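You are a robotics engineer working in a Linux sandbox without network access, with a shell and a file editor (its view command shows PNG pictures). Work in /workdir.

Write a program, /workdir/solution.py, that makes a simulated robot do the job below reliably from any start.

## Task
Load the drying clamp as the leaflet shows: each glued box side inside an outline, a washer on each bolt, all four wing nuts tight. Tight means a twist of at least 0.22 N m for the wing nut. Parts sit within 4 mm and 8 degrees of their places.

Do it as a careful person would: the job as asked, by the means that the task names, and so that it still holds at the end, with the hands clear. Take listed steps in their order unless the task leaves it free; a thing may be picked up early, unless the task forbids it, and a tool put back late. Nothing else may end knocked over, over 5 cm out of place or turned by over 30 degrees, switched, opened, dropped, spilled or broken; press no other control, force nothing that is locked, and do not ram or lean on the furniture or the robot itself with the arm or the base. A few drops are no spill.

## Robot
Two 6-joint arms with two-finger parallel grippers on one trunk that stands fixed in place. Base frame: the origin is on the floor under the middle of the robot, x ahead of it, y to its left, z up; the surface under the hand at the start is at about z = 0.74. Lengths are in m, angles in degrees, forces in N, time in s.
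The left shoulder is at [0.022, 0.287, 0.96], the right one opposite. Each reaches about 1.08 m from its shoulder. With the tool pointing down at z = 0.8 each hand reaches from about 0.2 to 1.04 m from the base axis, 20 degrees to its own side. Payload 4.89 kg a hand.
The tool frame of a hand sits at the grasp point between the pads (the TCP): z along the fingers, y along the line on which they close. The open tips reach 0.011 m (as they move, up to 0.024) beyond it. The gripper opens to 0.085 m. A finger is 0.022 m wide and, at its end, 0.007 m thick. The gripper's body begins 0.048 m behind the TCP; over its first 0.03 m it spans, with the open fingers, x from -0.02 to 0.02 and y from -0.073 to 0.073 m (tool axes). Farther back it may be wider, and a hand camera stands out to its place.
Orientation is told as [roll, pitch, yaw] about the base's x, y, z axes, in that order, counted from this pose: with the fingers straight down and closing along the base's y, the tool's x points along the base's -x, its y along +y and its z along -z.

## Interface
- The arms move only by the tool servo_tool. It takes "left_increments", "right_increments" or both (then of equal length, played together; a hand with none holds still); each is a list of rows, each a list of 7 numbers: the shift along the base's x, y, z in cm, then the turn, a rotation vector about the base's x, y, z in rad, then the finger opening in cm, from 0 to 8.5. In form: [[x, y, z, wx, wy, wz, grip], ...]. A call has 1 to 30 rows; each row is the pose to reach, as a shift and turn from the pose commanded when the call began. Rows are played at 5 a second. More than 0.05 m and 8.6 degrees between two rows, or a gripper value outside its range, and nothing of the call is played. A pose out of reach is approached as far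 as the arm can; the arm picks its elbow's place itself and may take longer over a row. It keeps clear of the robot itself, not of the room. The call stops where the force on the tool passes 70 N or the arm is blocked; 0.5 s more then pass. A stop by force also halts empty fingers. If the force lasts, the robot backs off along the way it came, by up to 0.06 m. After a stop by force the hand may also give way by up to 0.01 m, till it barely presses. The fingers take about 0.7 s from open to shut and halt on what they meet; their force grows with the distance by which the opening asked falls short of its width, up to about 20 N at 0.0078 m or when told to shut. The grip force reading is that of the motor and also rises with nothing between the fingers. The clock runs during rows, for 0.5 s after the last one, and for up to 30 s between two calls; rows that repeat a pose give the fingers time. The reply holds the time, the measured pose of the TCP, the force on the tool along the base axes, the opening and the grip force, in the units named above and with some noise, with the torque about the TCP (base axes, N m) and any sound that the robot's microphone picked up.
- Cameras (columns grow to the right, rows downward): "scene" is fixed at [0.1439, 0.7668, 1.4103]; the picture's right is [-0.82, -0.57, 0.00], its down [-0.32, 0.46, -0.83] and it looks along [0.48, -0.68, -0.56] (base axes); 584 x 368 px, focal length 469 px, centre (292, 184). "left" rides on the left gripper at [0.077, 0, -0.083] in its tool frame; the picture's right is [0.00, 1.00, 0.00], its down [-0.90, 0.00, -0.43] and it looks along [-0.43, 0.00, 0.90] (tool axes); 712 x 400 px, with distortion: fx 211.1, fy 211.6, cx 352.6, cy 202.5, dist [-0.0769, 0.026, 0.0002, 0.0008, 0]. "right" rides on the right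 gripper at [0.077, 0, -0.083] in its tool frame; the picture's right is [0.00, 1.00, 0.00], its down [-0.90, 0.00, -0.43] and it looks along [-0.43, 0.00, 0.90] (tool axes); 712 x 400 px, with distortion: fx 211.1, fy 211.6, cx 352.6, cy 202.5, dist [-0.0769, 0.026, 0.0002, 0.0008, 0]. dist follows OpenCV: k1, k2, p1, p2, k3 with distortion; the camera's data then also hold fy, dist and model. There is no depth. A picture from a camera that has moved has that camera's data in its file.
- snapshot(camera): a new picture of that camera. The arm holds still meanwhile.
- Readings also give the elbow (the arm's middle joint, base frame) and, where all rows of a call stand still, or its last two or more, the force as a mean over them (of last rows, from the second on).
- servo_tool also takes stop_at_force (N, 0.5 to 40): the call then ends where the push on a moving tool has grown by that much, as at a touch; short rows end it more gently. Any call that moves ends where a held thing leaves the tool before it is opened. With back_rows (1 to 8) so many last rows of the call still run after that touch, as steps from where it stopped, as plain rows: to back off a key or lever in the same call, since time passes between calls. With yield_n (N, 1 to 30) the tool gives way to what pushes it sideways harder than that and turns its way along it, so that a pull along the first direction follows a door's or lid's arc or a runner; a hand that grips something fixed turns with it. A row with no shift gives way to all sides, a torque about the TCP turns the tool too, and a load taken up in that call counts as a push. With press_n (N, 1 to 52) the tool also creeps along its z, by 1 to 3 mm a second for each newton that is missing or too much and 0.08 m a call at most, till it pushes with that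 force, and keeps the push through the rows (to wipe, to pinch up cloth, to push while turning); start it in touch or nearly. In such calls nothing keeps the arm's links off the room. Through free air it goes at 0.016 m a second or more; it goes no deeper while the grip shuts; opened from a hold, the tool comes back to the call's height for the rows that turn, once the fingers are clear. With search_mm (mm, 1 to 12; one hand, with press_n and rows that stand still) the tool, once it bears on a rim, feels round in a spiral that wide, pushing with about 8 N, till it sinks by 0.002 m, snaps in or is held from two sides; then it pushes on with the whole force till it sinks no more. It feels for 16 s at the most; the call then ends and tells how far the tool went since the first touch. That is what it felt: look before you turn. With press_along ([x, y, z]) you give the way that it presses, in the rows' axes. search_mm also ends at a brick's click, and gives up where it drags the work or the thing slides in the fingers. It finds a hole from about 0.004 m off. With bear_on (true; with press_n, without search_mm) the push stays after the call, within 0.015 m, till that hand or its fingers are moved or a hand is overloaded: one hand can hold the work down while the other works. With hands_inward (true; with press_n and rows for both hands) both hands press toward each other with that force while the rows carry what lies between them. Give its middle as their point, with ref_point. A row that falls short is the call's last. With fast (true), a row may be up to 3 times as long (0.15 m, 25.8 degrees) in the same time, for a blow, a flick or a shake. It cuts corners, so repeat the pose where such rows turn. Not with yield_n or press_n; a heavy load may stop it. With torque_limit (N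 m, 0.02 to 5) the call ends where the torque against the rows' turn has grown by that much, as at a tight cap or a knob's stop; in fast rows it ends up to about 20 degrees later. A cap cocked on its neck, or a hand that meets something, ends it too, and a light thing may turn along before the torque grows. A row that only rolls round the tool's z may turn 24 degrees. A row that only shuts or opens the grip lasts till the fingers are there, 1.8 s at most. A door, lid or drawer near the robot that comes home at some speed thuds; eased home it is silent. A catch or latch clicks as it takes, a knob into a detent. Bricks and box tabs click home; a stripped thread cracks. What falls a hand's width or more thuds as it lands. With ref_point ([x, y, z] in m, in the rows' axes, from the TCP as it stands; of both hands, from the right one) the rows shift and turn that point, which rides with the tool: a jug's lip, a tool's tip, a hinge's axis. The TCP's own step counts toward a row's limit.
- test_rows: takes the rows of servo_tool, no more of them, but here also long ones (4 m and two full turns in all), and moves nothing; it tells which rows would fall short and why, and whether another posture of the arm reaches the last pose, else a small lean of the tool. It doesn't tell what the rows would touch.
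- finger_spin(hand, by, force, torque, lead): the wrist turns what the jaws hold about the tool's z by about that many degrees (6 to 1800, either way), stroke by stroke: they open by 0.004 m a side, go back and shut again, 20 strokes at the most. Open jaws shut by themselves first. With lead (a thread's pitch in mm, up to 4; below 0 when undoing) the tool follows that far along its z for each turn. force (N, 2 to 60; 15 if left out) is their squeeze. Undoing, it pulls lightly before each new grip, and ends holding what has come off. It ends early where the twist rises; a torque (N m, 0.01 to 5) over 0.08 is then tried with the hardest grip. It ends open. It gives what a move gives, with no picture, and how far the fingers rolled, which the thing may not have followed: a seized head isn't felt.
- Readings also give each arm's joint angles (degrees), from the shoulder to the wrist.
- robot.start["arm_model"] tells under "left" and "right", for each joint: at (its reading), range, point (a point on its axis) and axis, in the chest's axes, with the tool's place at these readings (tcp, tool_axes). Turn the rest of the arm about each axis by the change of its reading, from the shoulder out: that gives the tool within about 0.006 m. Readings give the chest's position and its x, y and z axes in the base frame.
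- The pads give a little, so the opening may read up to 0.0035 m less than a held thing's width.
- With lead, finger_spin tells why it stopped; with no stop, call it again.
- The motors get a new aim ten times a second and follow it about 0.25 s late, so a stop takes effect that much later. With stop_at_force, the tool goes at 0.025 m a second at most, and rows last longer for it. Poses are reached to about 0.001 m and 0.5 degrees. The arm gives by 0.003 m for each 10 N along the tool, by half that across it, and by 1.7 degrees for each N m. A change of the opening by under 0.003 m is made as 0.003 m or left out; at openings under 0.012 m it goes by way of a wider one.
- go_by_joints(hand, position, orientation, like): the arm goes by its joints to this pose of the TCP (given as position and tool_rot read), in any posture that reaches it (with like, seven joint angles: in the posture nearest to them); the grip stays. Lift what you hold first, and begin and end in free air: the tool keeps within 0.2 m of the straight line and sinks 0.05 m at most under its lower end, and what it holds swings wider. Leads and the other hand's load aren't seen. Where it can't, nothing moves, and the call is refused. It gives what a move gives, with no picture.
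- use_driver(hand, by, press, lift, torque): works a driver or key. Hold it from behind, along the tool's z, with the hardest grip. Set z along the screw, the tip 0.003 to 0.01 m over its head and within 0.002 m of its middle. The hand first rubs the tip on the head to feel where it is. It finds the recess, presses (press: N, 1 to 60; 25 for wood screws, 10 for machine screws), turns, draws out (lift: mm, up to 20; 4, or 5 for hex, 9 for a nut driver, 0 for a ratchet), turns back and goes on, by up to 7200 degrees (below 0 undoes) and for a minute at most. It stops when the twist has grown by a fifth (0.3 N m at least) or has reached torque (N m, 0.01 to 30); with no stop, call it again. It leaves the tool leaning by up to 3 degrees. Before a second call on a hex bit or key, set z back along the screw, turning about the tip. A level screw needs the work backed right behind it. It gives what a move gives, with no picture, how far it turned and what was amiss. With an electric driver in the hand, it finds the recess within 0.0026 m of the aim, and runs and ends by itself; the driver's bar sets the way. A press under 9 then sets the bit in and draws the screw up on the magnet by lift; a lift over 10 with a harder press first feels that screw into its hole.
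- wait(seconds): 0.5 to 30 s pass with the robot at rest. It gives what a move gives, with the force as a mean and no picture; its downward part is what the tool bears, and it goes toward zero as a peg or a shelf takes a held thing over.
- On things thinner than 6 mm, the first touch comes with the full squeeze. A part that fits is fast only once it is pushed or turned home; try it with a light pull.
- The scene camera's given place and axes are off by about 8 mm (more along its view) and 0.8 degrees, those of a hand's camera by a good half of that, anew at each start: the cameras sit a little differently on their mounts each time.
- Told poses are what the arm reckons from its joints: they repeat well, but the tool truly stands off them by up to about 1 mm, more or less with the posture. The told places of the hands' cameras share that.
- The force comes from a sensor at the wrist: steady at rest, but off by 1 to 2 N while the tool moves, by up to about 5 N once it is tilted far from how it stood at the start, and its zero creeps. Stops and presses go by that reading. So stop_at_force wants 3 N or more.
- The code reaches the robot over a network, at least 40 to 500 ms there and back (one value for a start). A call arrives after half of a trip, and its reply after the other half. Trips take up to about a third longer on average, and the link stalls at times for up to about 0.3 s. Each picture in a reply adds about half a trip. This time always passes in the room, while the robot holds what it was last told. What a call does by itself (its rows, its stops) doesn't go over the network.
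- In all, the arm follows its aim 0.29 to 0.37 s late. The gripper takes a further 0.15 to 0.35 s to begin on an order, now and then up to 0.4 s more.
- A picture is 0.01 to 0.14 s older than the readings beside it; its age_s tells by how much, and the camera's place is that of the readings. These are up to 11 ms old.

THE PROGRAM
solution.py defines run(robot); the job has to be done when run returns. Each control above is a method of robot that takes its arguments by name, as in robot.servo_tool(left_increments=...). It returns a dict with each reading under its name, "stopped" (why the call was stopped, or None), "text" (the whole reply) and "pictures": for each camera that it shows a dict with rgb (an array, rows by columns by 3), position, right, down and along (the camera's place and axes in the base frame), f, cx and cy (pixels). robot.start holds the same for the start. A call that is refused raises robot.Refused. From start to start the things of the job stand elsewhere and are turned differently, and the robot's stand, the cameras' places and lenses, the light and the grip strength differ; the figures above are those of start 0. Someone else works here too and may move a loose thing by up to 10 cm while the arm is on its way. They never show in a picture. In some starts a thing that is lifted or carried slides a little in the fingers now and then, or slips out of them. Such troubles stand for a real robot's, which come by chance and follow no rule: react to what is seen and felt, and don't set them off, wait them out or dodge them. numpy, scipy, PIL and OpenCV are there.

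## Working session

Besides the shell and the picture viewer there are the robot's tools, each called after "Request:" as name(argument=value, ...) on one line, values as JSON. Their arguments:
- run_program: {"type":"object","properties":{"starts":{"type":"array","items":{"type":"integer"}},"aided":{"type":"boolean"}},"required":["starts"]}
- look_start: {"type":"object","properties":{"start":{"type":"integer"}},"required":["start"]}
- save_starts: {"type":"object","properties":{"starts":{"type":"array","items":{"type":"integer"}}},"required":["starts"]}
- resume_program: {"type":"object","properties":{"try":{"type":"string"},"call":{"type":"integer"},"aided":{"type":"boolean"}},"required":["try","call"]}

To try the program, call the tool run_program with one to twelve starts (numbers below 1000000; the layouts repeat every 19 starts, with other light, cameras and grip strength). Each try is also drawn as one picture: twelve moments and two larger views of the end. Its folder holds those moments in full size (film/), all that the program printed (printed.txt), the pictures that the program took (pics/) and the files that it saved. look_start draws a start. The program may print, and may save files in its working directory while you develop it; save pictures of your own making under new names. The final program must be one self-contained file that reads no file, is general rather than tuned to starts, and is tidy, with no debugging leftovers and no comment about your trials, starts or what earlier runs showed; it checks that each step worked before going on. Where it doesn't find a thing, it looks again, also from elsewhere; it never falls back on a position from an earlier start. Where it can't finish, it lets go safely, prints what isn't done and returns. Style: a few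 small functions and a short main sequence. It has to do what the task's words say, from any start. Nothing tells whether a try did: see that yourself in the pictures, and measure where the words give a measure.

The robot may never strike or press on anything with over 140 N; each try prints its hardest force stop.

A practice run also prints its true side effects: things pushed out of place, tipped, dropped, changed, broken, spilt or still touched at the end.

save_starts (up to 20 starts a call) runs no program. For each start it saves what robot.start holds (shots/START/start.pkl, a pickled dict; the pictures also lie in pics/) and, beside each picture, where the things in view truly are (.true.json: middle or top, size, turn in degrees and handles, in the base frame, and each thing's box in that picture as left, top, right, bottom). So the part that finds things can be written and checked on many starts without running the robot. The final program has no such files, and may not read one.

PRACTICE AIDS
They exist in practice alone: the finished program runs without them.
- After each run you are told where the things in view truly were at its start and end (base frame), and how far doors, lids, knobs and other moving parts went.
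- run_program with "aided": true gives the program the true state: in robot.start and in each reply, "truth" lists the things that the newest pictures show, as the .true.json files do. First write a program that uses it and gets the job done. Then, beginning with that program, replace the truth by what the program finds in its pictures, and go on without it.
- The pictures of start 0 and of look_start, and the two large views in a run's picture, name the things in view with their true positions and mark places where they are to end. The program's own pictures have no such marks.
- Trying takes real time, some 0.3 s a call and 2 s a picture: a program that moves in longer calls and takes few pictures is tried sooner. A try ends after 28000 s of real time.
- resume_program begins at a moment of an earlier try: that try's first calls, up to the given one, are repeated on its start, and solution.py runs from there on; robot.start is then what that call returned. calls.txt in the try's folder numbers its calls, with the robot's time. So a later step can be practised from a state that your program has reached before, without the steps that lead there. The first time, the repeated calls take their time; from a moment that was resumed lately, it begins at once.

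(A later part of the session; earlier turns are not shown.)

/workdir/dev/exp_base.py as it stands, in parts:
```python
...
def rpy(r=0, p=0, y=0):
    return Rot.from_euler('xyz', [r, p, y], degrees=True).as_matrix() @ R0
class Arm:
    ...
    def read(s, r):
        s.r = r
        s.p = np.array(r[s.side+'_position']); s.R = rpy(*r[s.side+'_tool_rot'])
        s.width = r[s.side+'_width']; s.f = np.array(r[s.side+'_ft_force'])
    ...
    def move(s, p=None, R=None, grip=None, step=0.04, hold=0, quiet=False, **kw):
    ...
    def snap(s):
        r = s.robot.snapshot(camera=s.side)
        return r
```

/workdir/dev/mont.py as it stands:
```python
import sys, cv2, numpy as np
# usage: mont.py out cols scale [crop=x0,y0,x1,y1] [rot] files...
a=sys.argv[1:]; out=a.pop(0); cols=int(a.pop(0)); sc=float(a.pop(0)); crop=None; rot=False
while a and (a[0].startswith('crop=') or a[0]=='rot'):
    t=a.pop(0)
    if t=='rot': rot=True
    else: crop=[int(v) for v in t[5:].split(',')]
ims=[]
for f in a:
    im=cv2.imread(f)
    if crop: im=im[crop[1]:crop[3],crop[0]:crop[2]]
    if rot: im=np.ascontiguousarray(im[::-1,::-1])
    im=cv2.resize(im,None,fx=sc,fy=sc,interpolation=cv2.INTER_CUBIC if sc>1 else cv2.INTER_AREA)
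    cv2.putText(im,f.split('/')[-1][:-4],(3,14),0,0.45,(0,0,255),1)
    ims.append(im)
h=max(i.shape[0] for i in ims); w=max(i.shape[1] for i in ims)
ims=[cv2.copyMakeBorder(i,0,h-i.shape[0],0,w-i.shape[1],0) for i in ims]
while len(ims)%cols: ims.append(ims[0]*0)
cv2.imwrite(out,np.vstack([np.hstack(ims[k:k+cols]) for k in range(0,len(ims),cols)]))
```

View /workdir/v/a.png

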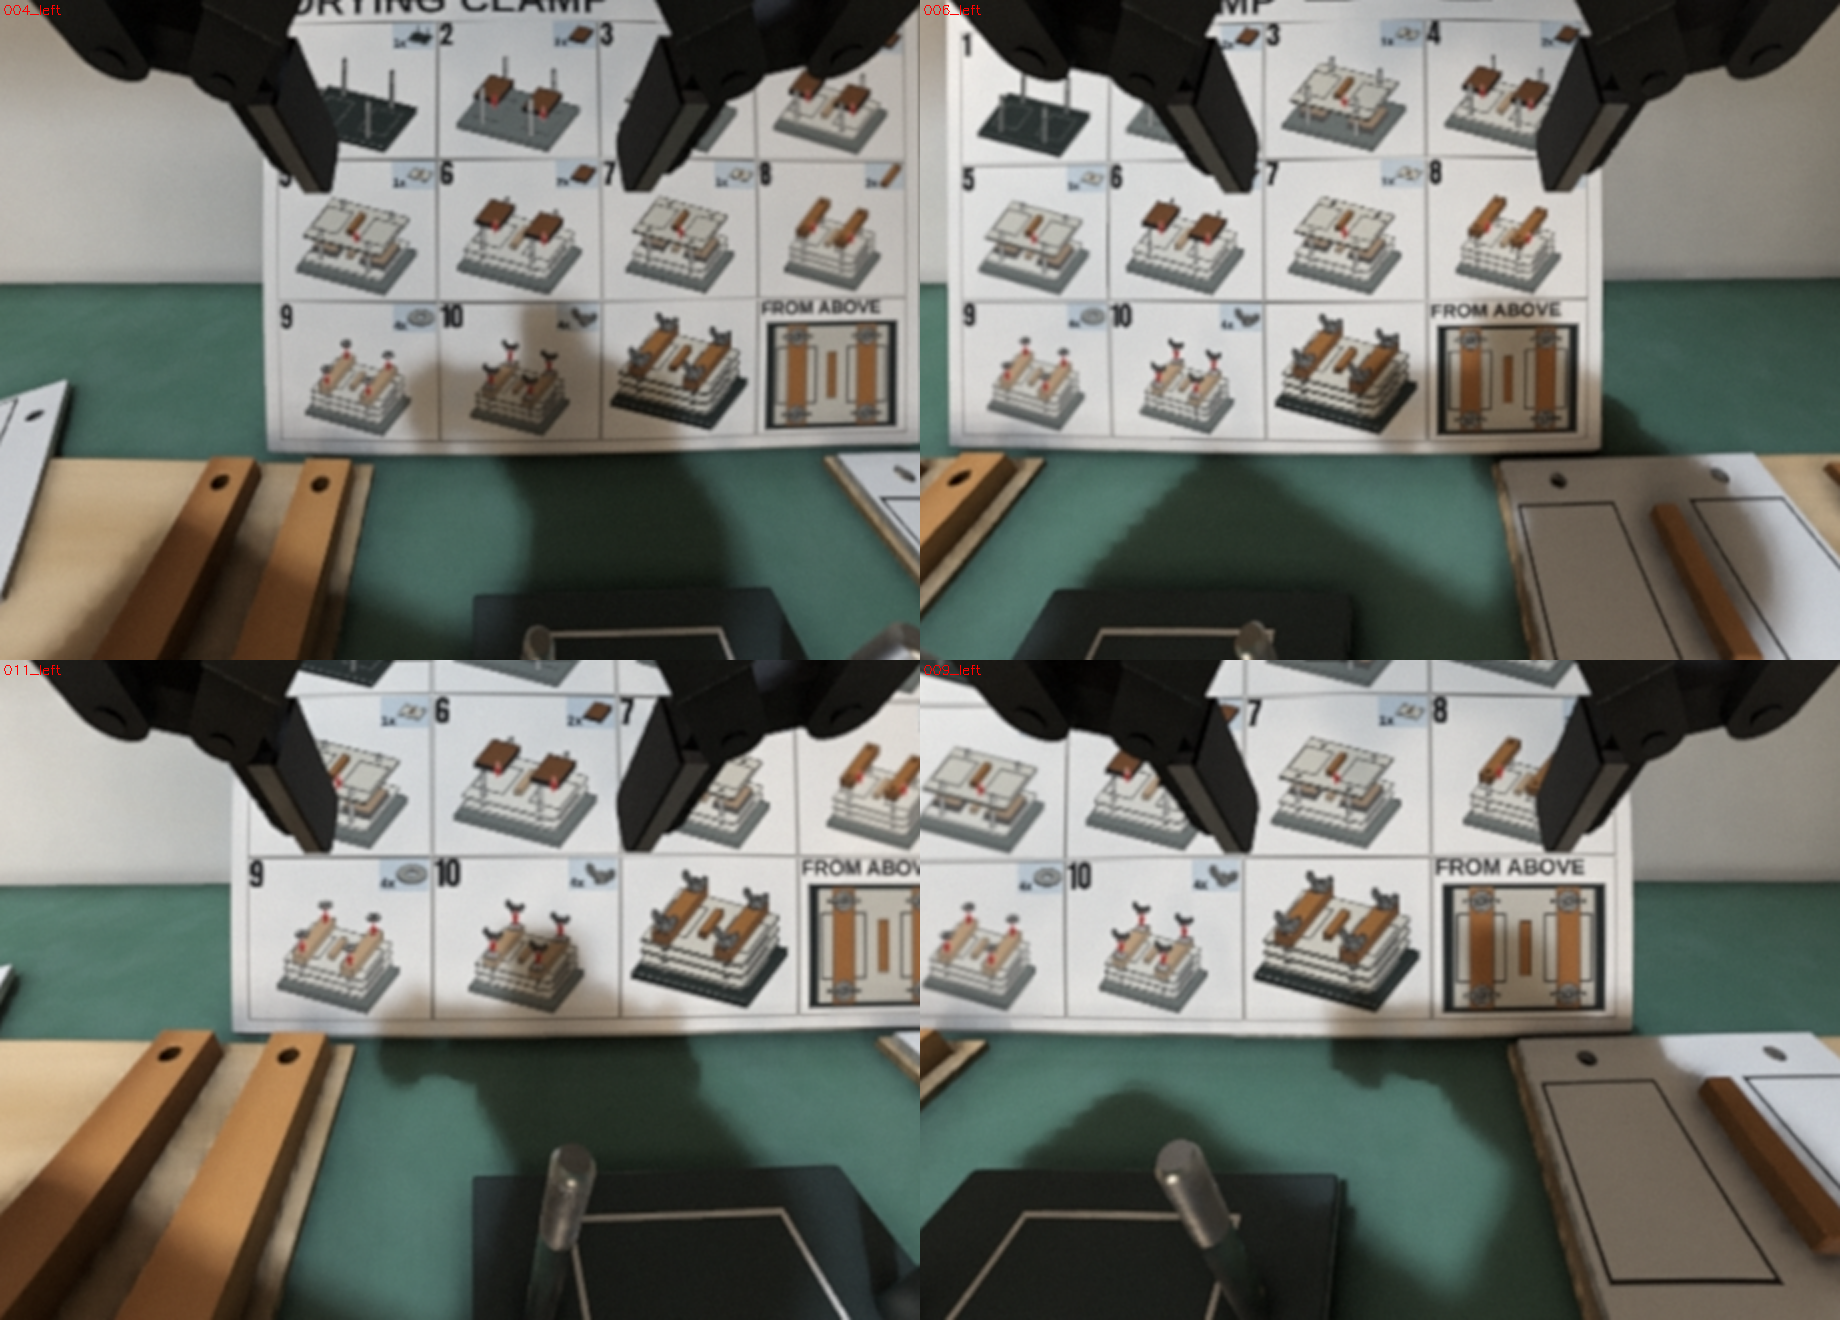

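View /workdir/v/b.png

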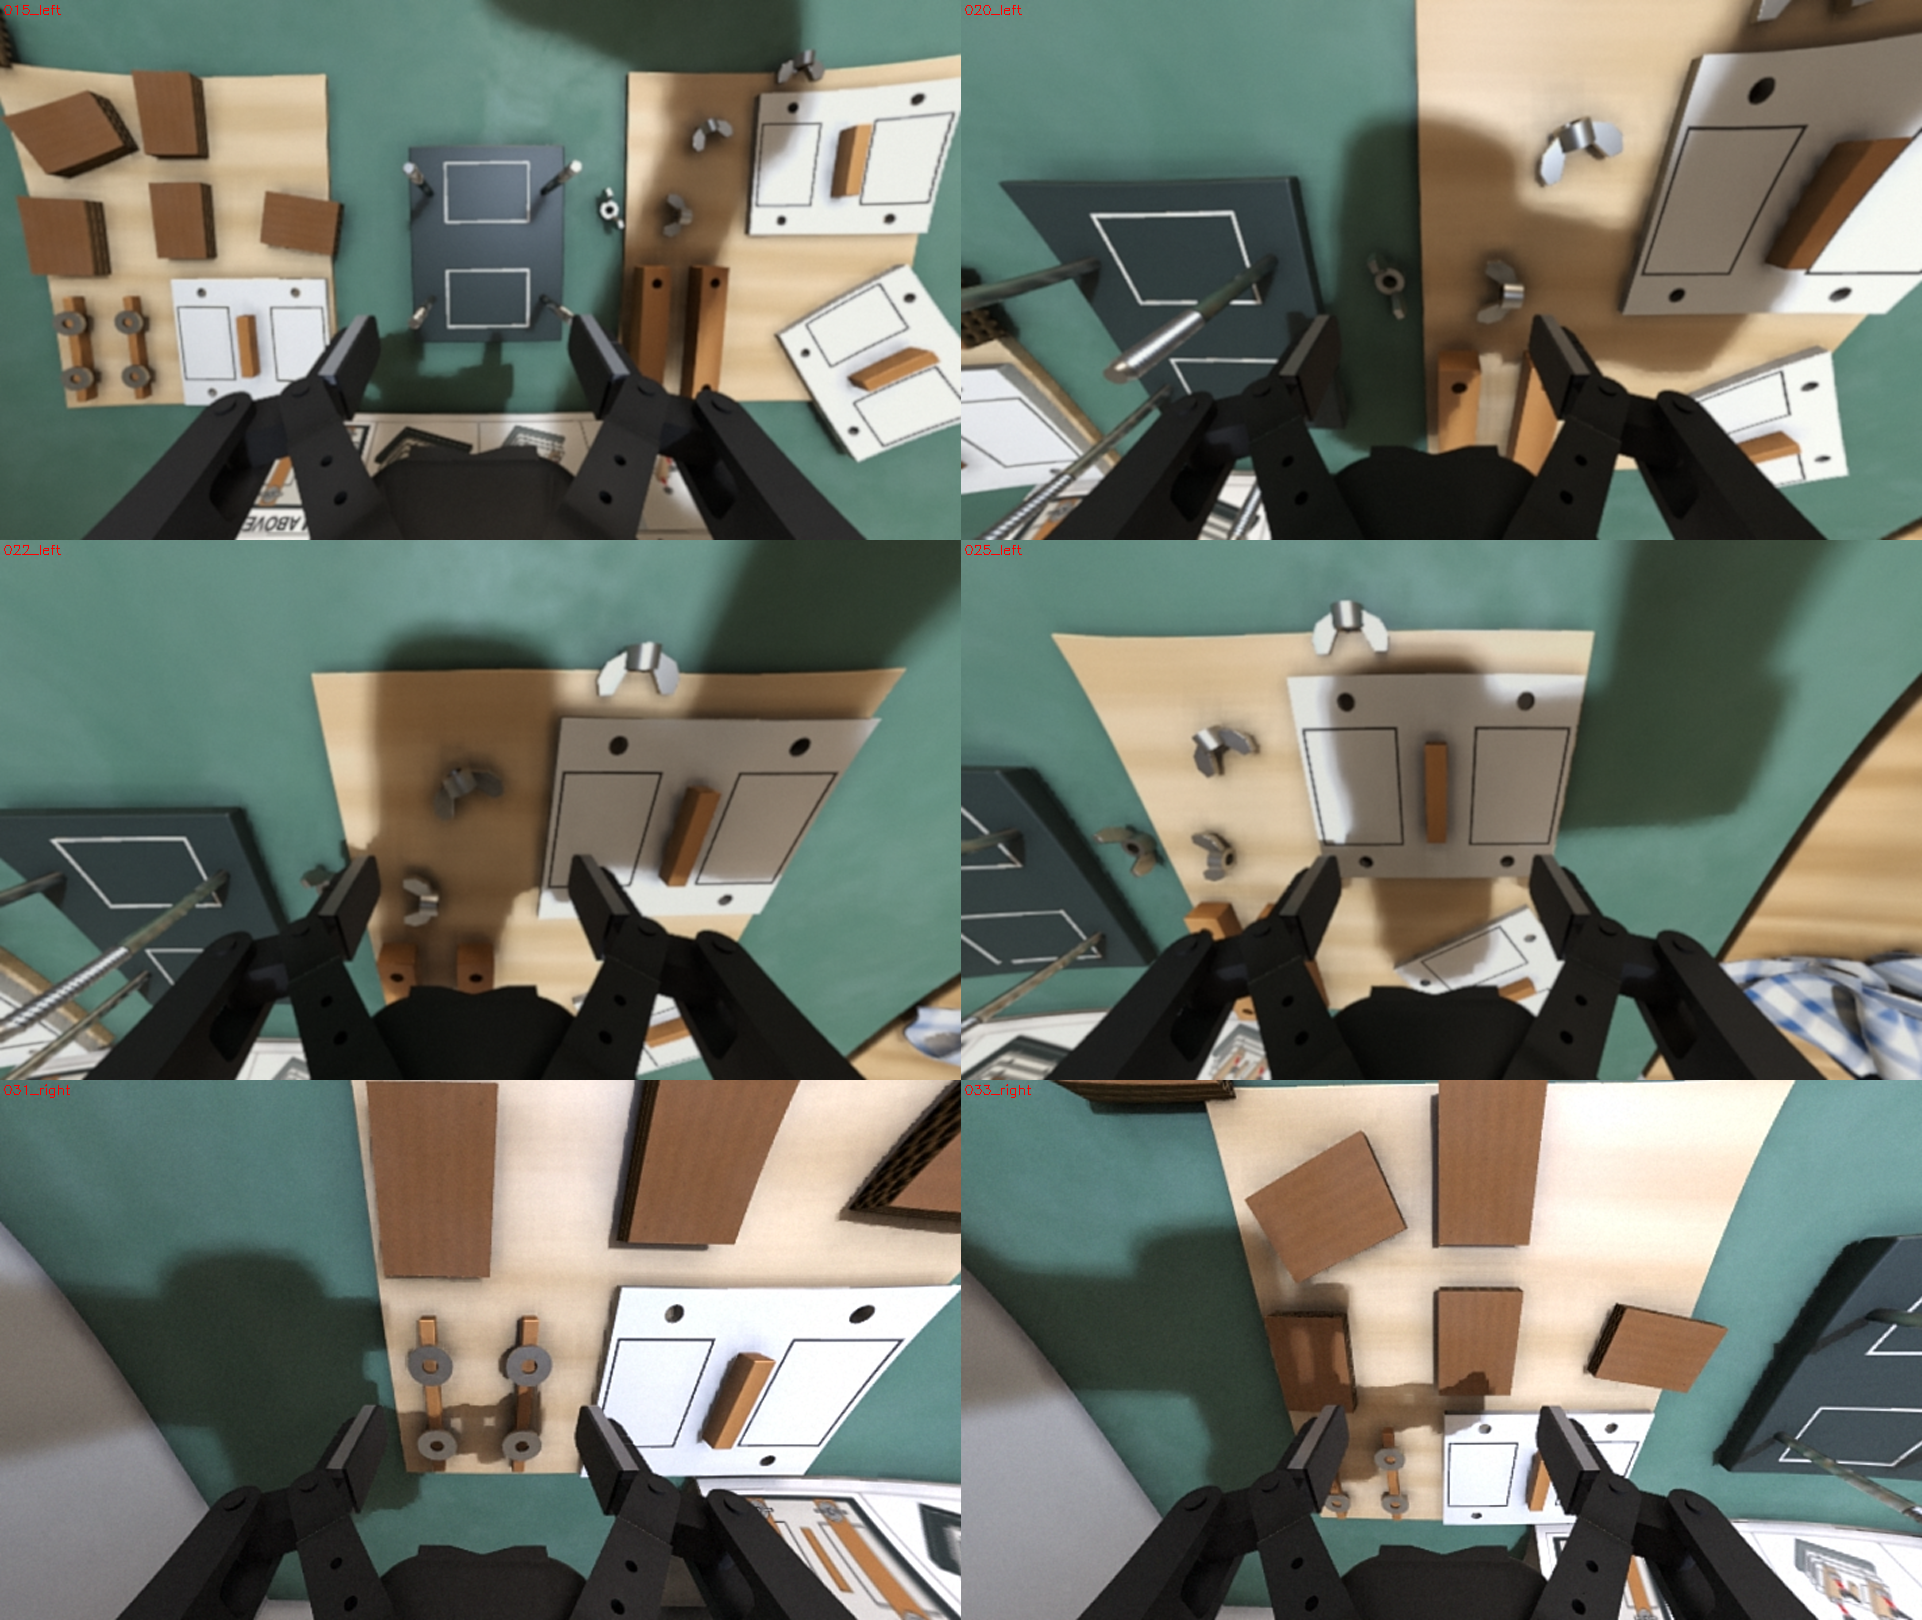

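```bash
cd /workdir
cat dev/exp_base.py > solution.py; cat >> solution.py <<'EOF'
def aim(arm, target, dist, R):
    ray = R @ np.array([-0.25, 0, 0.968])
    cam = np.array(target) - ray*dist
    p = cam - R @ np.array([0.077, 0, -0.083])
    return p
def run(robot):
    L, Rr = Arm(robot, 'left'), Arm(robot, 'right')
    def look(a, t, d, R, zmin):
        p = aim(a, t, d, R)
        while p[2] < zmin:
            d += 0.005; p = aim(a, t, d, R)
        a.move(p, R, hold=2); a.snap()
    c = [0.603, 0.34, 0.75]
    L.move([0.6, 0.34, 0.95])
    for y, p, r, d in [(0,0,0,.14),(0,25,0,.12),(0,-15,0,.2),(60,0,0,.14),(120,10,0,.14),(90,0,20,.2),(-60,0,0,.14),(-120,10,0,.14),(-90,0,-20,.2), (0,0,0,.3)]:
        look(L, c, d, rpy(r, p, y), 0.81)
    b = [0.678, 0.011, 0.75]
    L.move([0.678, 0.011, 0.95])
    for y, p, r, d in [(0,0,0,.2),(0,25,0,.16),(60,0,0,.2),(90,10,0,.2),(-60,0,0,.2),(-90,10,0,.2),(0,0,20,.25)]:
        look(L, b, d, rpy(r, p, y), 0.875)
    # nut close-ups
    L.move([0.6, 0.25, 0.9], rpy())
    for t in ([0.575, 0.205, 0.755], [0.66, 0.19, 0.755]):
        for y, p, d in [(0,25,.08),(60,25,.08),(-60,25,.08),(-120,25,.08)]:
            look(L, t, d, rpy(0, p, y), 0.79 if t[0] < 0.6 else 0.80)
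        L.move([0.6, 0.25, 0.9], rpy())
    L.move([0.55, 0.35, 0.95], rpy())
    c = [0.771, -0.22, 0.75]
    Rr.move([0.75, -0.25, 0.95])
    for y, p, r, d in [(0,0,0,.14),(0,25,0,.12),(0,-15,0,.2),(60,0,0,.16),(90,10,0,.16),(-60,0,0,.16),(-90,0,-20,.2), (0,0,0,.3)]:
        look(Rr, c, d, rpy(r, p, y), 0.81)
    Rr.move([0.678, 0.011, 0.95])
    for y, p, r, d in [(0,0,0,.2),(0,25,0,.16),(60,0,0,.2),(90,10,0,.2),(-60,0,0,.2),(-90,10,0,.2),(0,0,20,.25)]:
        look(Rr, b, d, rpy(r, p, y), 0.875)
    # finger length by touching the table, and small corrections
    Rr.move([0.45, -0.15, 0.9], rpy())
    for g in (8.5, 6.0, 4.0, 2.0, 0.0):
        Rr.move([0.45, -0.15, 0.775], grip=g, hold=4); Rr.snap()
        Rr.move([0.45, -0.15, 0.745], step=0.001, stop_at_force=3)
        r = robot.wait(seconds=0.5); Rr.read(r); print('touch', g, Rr.width, Rr.p, Rr.f)
    Rr.move([0.45, -0.15, 0.85], hold=2)
    for d in ([.0005,0,0],[.0005,0,0],[-.0005,0,0],[0,.0003,0],[0,.0003,0],[0,-.001,0],[0,0,.0005],[0,0,-.0005]):
        Rr.move(Rr.cp + d, hold=1)
EOF
```

```text
(no output)
```

Request:
run_program(starts=[0])

```text
start 0: the program ran to its end; ended at 177 s after 118 calls; force stops 0; side effects: none; picture: runs/004_start0/film.png
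truly, at the start (base frame, m): drying clamp base middle [0.678, 0.011, 0.788], turned -180.0 degrees; glued box side middle [0.655, -0.161, 0.752], turned -10.0 degrees; glued box side middle [0.575, -0.361, 0.752], turned -157.0 degrees; white caul middle [0.797, 0.398, 0.754], turned 33.0 degrees; glued box side middle [0.651, -0.278, 0.752], turned -90.0 degrees; glued box side middle [0.556, -0.278, 0.752], turned -90.0 degrees; white caul middle [0.603, 0.34, 0.754], turned -90.0 degrees; glued box side middle [0.666, -0.385, 0.752], turned 88.0 degrees; glued box side middle [0.499, -0.437, 0.749], turned 2.0 degrees; white caul middle [0.771, -0.22, 0.754], turned -90.0 degrees; beech batten middle [0.763, 0.22, 0.755], turned -90.0 degrees; beech batten middle [0.763, 0.164, 0.755], turned -90.0 degrees; washer middle [0.748, -0.34, 0.755], turned -90.0 degrees; washer middle [0.748, -0.392, 0.755], turned -90.0 degrees; washer middle [0.803, -0.34, 0.755], turned -90.0 degrees; washer middle [0.803, -0.392, 0.755], turned -90.0 degrees
truly, at the end (base frame, m): drying clamp base middle [0.678, 0.011, 0.788], turned -180.0 degrees; glued box side middle [0.655, -0.161, 0.752], turned -10.0 degrees; glued box side middle [0.575, -0.361, 0.752], turned -157.0 degrees; white caul middle [0.797, 0.398, 0.754], turned 33.0 degrees; glued box side middle [0.651, -0.278, 0.752], turned -90.0 degrees; glued box side middle [0.556, -0.278, 0.752], turned -90.0 degrees; white caul middle [0.603, 0.34, 0.754], turned -90.0 degrees; glued box side middle [0.666, -0.385, 0.752], turned 88.0 degrees; glued box side middle [0.499, -0.437, 0.749], turned 2.0 degrees; white caul middle [0.771, -0.22, 0.754], turned -90.0 degrees; beech batten middle [0.763, 0.22, 0.755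], turned -90.0 degrees; beech batten middle [0.763, 0.164, 0.755], turned -90.0 degrees; wing nut middle [0.65, 0.186, 0.754], turned -6.0 degrees; wing nut middle [0.645, 0.124, 0.75], turned -158.0 degrees; wing nut middle [0.518, 0.297, 0.748], turned 92.0 degrees; wing nut middle [0.575, 0.215, 0.754], turned 116.0 degrees
  1. ]
right t 150.5 cmd [ 0.45  -0.15   0.775] got [ 0.4501 -0.1503  0.775 ] [0.1, -1.3, -0.1] w 0.0403 f [ 0.5  0.  -0.2] None []
right t 154.0 cmd [ 0.45  -0.15   0.746] got [ 0.45   -0.1503  0.7635] [0.0, -1.3, -0.2] w 0.0403 f [0.2 0.2 0.3] stopped in row 14 (right hand): the force on the tool changed by as much as was asked; the commanded pose now lies on the row's line, as far along as the tool got []
touch 4.0 0.0403 [ 0.45   -0.1503  0.7635] [0.4 0.1 0.1]
right t 156.7 cmd [ 0.45  -0.15   0.775] got [ 0.4498 -0.1506  0.7743] [0.1, -1.3, -0.1] w 0.0203 f [ 0.4 -0.3 -0.2] None []
right t 159.7 cmd [ 0.45  -0.15   0.746] got [ 0.4498 -0.1504  0.7649] [0.0, -1.3, -0.1] w 0.0203 f [0.8 0.1 0.8] stopped in row 12 (right hand): the force on the tool changed by as much as was asked; the commanded pose now lies on the row's line, as far along as the tool got []
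touch 2.0 0.0203 [ 0.4498 -0.1504  0.765 ] [0.5 0.2 0.6]
right t 162.4 cmd [ 0.45  -0.15   0.775] got [ 0.45   -0.1498  0.7751] [0.1, -1.3, -0.1] w 0.0 f [ 0.1  0.4 -0.2] None []
right t 165.8 cmd [ 0.45  -0.15   0.746] got [ 0.45   -0.1497  0.7647] [0.1, -1.3, -0.2] w 0.0 f [ 0.3 -0.2  1. ] stopped in row 13 (right hand): the force on the tool changed by as much as was asked; the commanded pose now lies on the row's line, as far along as the tool got []
touch 0.0 0.0 [ 0.45   -0.1497  0.7647] [0.3 0.2 0.5]
right t 168.5 cmd [ 0.45 -0.15  0.85] got [ 0.4498 -0.1499  0.85  ] [0.1, -1.3, -0.2] w 0.0 f [ 0.4  0.2 -0.3] None []
right t 169.6 cmd [ 0.4505 -0.15    0.85  ] got [ 0.4498 -0.1498  0.8499] [0.1, -1.3, -0.2] w 0.0 f [ 0.5  0.4 -0.7] None []
right t 170.7 cmd [ 0.451 -0.15   0.85 ] got [ 0.4511 -0.1497  0.8501] [0.1, -1.3, -0.2] w 0.0 f [ 0.2  0.1 -0.2] None []
right t 171.8 cmd [ 0.4505 -0.15    0.85  ] got [ 0.4511 -0.1497  0.8502] [0.1, -1.3, -0.2] w 0.0 f [ 0.4 -0.1 -0.1] None []
right t 172.8 cmd [ 0.4505 -0.1497  0.85  ] got [ 0.4511 -0.1497  0.8502] [0.1, -1.3, -0.2] w 0.0 f [ 0.2 -0.1  0. ] None []
right t 173.9 cmd [ 0.4505 -0.1494  0.85  ] got [ 0.4507 -0.1489  0.8501] [0.1, -1.3, -0.1] w 0.0 f [ 0.7  0.1 -0.1] None []
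right t 175.0 cmd [ 0.4505 -0.1504  0.85  ] got [ 0.4502 -0.1504  0.8501] [0.1, -1.3, -0.1] w 0.0 f [ 0.7  0.4 -0.1] None []
right t 176.0 cmd [ 0.4505 -0.1504  0.8505] got [ 0.4501 -0.1504  0.8501] [0.1, -1.3, -0.2] w 0.0 f [ 0.8  0.3 -0.2] None []
right t 177.1 cmd [ 0.4505 -0.1504  0.85  ] got [ 0.4501 -0.1504  0.8501] [0.1, -1.3, -0.2] w 0.0 f [0.4 0.1 0. ] None []
```

```bash
cd /workdir; grep -E "touch|stopped" runs/004_start0/printed.txt | cut -c1-170; grep -E "^(left|right)" runs/004_start0/printed.txt | cut -c1-120 | sed -n '2,12p;34,40p'; ls runs/004_start0/pics/*.png | xargs -n1 basename | tr '\n' ' '; cat runs/004_start0/pics/003_left.json
```

```text
right t 140.7 cmd [ 0.45  -0.15   0.746] got [ 0.4467 -0.1507  0.7517] [0.1, -1.3, -0.2] w 0.0851 f [ 0.5 -0.1  0.5] stopped in row 27 (right hand): the force on the tool
touch 8.5 0.0851 [ 0.4467 -0.1507  0.7517] [ 0.2 -0.3  0.5]
right t 147.8 cmd [ 0.45  -0.15   0.746] got [ 0.4498 -0.1495  0.7598] [0.1, -1.3, -0.2] w 0.0605 f [0.2 0.3 1.1] stopped in row 19 (right hand): the force on the tool ch
touch 6.0 0.0605 [ 0.4498 -0.1495  0.7598] [ 0.3 -0.1  1. ]
right t 154.0 cmd [ 0.45  -0.15   0.746] got [ 0.45   -0.1503  0.7635] [0.0, -1.3, -0.2] w 0.0403 f [0.2 0.2 0.3] stopped in row 14 (right hand): the force on the tool ch
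touch 4.0 0.0403 [ 0.45   -0.1503  0.7635] [0.4 0.1 0.1]
right t 159.7 cmd [ 0.45  -0.15   0.746] got [ 0.4498 -0.1504  0.7649] [0.0, -1.3, -0.1] w 0.0203 f [0.8 0.1 0.8] stopped in row 12 (right hand): the force on the tool ch
touch 2.0 0.0203 [ 0.4498 -0.1504  0.765 ] [0.5 0.2 0.6]
right t 165.8 cmd [ 0.45  -0.15   0.746] got [ 0.45   -0.1497  0.7647] [0.1, -1.3, -0.2] w 0.0 f [ 0.3 -0.2  1. ] stopped in row 13 (right hand): the force on the tool ch
touch 0.0 0.0 [ 0.45   -0.1497  0.7647] [0.3 0.2 0.5]
left t 4.0 cmd [0.6425 0.34   0.8122] got [0.6431 0.3396 0.8125] [0.0, -0.1, 0.1] w 0.0851 f [-0.7 -0.1  0.4] None []
left t 5.9 cmd [0.6696 0.34   0.8143] got [0.6694 0.34   0.8142] [0.0, 25.1, 0.1] w 0.0851 f [-0.3 -0.9  1.2] None []
left t 8.1 cmd [0.6005 0.34   0.8638] got [0.6    0.3394 0.8635] [-0.1, -15.0, 0.1] w 0.0851 f [ 0.6  0.6 -0.4] None []
left t 10.8 cmd [0.6227 0.3742 0.8122] got [0.623  0.3739 0.812 ] [-0.2, 0.0, 59.8] w 0.0851 f [-0.4  0.3  0. ] None []
left t 13.6 cmd [0.5785 0.3824 0.8144] got [0.5788 0.3828 0.815 ] [0.0, 10.0, 119.9] w 0.0851 f [0.7 0.1 0.1] None []
left t 15.7 cmd [0.6408 0.367  0.8539] got [0.6408 0.3666 0.8541] [19.7, -0.2, 89.8] w 0.0851 f [-0.8 -1.   0.1] None []
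left t 20.6 cmd [0.6227 0.3058 0.8122] got [0.623  0.3057 0.8126] [-0.1, 0.1, -59.9] w 0.0851 f [0.4 0.3 0.1] None []
left t 23.4 cmd [0.5785 0.2976 0.8144] got [0.5787 0.2973 0.8148] [-0.1, 9.9, -120.2] w 0.0851 f [ 0.5 -0.1 -0.9] None [
left t 25.5 cmd [0.6408 0.313  0.8539] got [0.6404 0.3133 0.8545] [-20.0, 0.1, -90.0] w 0.0851 f [-0.3 -0.9  0.4] None [
left t 29.1 cmd [0.605  0.34   0.9574] got [0.6049 0.3396 0.9579] [0.0, 0.0, -0.2] w 0.0851 f [-0.2  0.2 -0.8] None []
left t 31.7 cmd [0.678 0.011 0.95 ] got [0.6777 0.0099 0.9497] [0.2, 0.1, -0.2] w 0.0851 f [ 0.1  0.6 -0.7] None []
right t 91.9 cmd [ 0.8376 -0.22    0.8143] got [ 0.837  -0.2202  0.8146] [0.0, 24.9, 0.0] w 0.0851 f [-0.5  0.6  0. ] No
right t 94.0 cmd [ 0.7685 -0.22    0.8638] got [ 0.7681 -0.2197  0.8642] [0.1, -14.8, 0.0] w 0.0851 f [0.8 0.1 0.2] None
right t 96.8 cmd [ 0.7895 -0.188   0.8219] got [ 0.789  -0.188   0.8219] [0.0, 0.1, 60.0] w 0.0851 f [-0.3  0.   0.2] No
right t 98.7 cmd [ 0.771  -0.1711  0.8144] got [ 0.7709 -0.1714  0.8147] [0.2, 9.8, 90.0] w 0.0851 f [0.6 0.2 0.3] None 
right t 103.7 cmd [ 0.7895 -0.252   0.8219] got [ 0.7891 -0.2525  0.8225] [-0.1, 0.1, -60.0] w 0.0851 f [0.  0.2 0. ] No
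right t 105.8 cmd [ 0.8088 -0.247   0.8539] got [ 0.8084 -0.2469  0.8535] [-20.1, 0.0, -89.9] w 0.0851 f [-0.3  0.3 -0.3
right t 109.4 cmd [ 0.773  -0.22    0.9574] got [ 0.7727 -0.2204  0.9581] [0.2, -0.1, 0.0] w 0.0851 f [0. 0. 0.] None []
000_left.png 000_right.png 000_scene.png 003_left.png 006_left.png 008_left.png 010_left.png 013_left.png 015_left.png 018_left.png 020_left.png 022_left.png 025_left.png 028_left.png 031_left.png 033_left.png 035_left.png 038_left.png 040_left.png 043_left.png 046_left.png 049_left.png 051_left.png 054_left.png 058_left.png 060_left.png 063_left.png 065_left.png 072_right.png 074_right.png 076_right.png 079_right.png 081_right.png 084_right.png 086_right.png 089_right.png 092_right.png 094_right.png 097_right.png 099_right.png 102_right.png 104_right.png 106_right.png 110_right.png 115_right.png 120_right.png 125_right.png 129_right.png {"position": [0.5659, 0.3382, 0.8952], "right": [-0.0019, 1.0, -0.0005], "down": [0.9024, 0.0019, 0.431], "along": [0.431, 0.0004, -0.9024], "f": 211.1, "cx": 352.6, "cy": 202.5, "fy": 211.6, "dist": [-0.0769, 0.026, 0.0002, 0.0008, 0], "model": "radial", "age_s": 0.03}
```

```bash
cd /workdir; grep -E "^(left|right)" runs/004_start0/printed.txt | cut -c1-140 | sed -n '41,52p'; cat > dev/vis0.py <<'EOF'
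import json, glob, numpy as np, cv2
from scipy.spatial.transform import Rotation as Rot
def load(f):
    d=json.load(open(f[:-4]+'.json')); d['rgb']=cv2.imread(f)[:,:,::-1].copy(); return d
def pose(R,p):
    T=np.eye(4); T[:3,:3]=R; T[:3,3]=p; return T
def twist(v): return pose(Rot.from_rotvec(v[3:]).as_matrix(), v[:3])
def flat(x,y,z,yaw): return twist(np.array([x,y,z,0,0,yaw]))
class View:
    def __init__(s,d):
        s.d=d; s.rgb=d['rgb'].astype(np.float32)
        R=np.column_stack([d['right'],d['down'],d['along']]); s.told=pose(Rot.from_matrix(R).as_matrix(),d['position'])
        s.gray=np.log(s.rgb.mean(2)+10)
    def project(s,P,mount=np.eye(4),fs=1.0):
        T=s.told@mount; c=(P-T[:3,3])@T[:3,:3]; z=np.maximum(c[...,2],1e-3)
        x,y=c[...,0]/z,c[...,1]/z; k1,k2,p1,p2,k3=s.d['dist']; r=x*x+y*y; g=1+k1*r+k2*r*r+k3*r**3
        return np.stack([fs*s.d['f']*(x*g+2*p1*x*y+p2*(r+2*x*x))+s.d['cx'], fs*s.d['fy']*(y*g+p1*(r+2*y*y)+2*p2*x*y)+s.d['cy']],-1)
    def ortho(s,T,hx,hy,res,mount=np.eye(4)):
        X,Y=np.meshgrid(np.arange(-hx,hx+1e-9,res),np.arange(hy,-hy-1e-9,-res))
        P=np.stack([X,Y,0*X],-1)@T[:3,:3].T+T[:3,3]
        uv=s.project(P,mount).astype(np.float32)
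        return cv2.remap(s.d['rgb'],uv[...,0],uv[...,1],cv2.INTER_CUBIC)
EOF
cat > dev/t1.py <<'EOF'
from vis0 import *
P='../runs/004_start0/pics/'
def grid(im,hx,hy,res):
    im=np.ascontiguousarray(im[:,:,::-1])
    for k in range(-9,10):
        x=int(round((hx+k*0.01)/res)); y=int(round((hy-k*0.01)/res))
        cv2.line(im,(x,0),(x,8 if k else 20),(0,0,255),1); cv2.line(im,(0,y),(8 if k else 20,y),(0,0,255),1)
    return im
a=grid(View(load(P+'006_left.png')).ortho(flat(.603,.34,.751,-np.pi/2),.1,.08,.00025),.1,.08,.00025)
b=grid(View(load(P+'031_left.png')).ortho(flat(.678,.011,.75,np.pi),.1,.08,.00025),.1,.08,.00025)
cv2.imwrite('../v/a.png',np.hstack([a,b]))
EOF
cd dev; python3 t1.py; cd ..; P=runs/004_start0/pics; python3 dev/mont.py v/b.png 4 3 crop=280,85,430,215 $P/046_left.png $P/049_left.png $P/051_left.png $P/054_left.png $P/058_left.png $P/060_left.png $P/063_left.png $P/065_left.png
```

```text
right t 111.5 cmd [0.678 0.011 0.95 ] got [0.6777 0.0113 0.9504] [0.1, -0.1, -0.1] w 0.0851 f [ 0.1 -0.2 -0.1] None []
right t 113.0 cmd [0.7012 0.011  0.8751] got [0.7009 0.0106 0.8755] [0.2, -0.1, -0.1] w 0.0851 f [0.2 0.1 0.3] None []
right t 114.8 cmd [0.7565 0.011  0.8781] got [0.7532 0.0104 0.8781] [0.1, 23.4, 0.1] w 0.0851 f [-0.8  1.1 -0.1] None []
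right t 117.7 cmd [0.6896 0.0311 0.8751] got [0.6855 0.0308 0.8752] [0.2, -1.4, 60.1] w 0.0851 f [ 0.2 -0.1  0.5] None []
right t 119.7 cmd [0.678  0.0548 0.8791] got [0.6746 0.0546 0.8787] [0.0, 8.6, 90.1] w 0.0851 f [0.4 0.  0.2] None []
right t 124.7 cmd [ 0.6896 -0.0091  0.8751] got [ 0.686  -0.0097  0.8748] [0.0, -1.3, -60.1] w 0.0851 f [-0.2  1.  -0.2] None []
right t 126.7 cmd [ 0.678  -0.0328  0.8791] got [ 0.6744 -0.0335  0.8789] [0.2, 8.8, -89.8] w 0.0851 f [-0.3  0.3  0.3] None []
right t 130.3 cmd [ 0.6925 -0.0434  0.8994] got [ 0.6889 -0.044   0.8996] [20.3, -1.3, -0.5] w 0.0851 f [0.5 0.3 0.1] None []
right t 132.4 cmd [ 0.45 -0.15  0.9 ] got [ 0.4456 -0.1504  0.8999] [0.2, -1.4, -0.2] w 0.0851 f [ 0.6  0.  -0.1] None []
right t 134.7 cmd [ 0.45  -0.15   0.775] got [ 0.4466 -0.1507  0.7749] [0.1, -1.3, -0.1] w 0.0851 f [ 0.4 -0.1  0.4] None []
right t 140.7 cmd [ 0.45  -0.15   0.746] got [ 0.4467 -0.1507  0.7517] [0.1, -1.3, -0.2] w 0.0851 f [ 0.5 -0.1  0.5] stopped in row 27 (righ
right t 143.4 cmd [ 0.45  -0.15   0.775] got [ 0.4494 -0.1496  0.7751] [0.1, -1.3, -0.2] w 0.0605 f [0.3 0.1 0. ] None []
```

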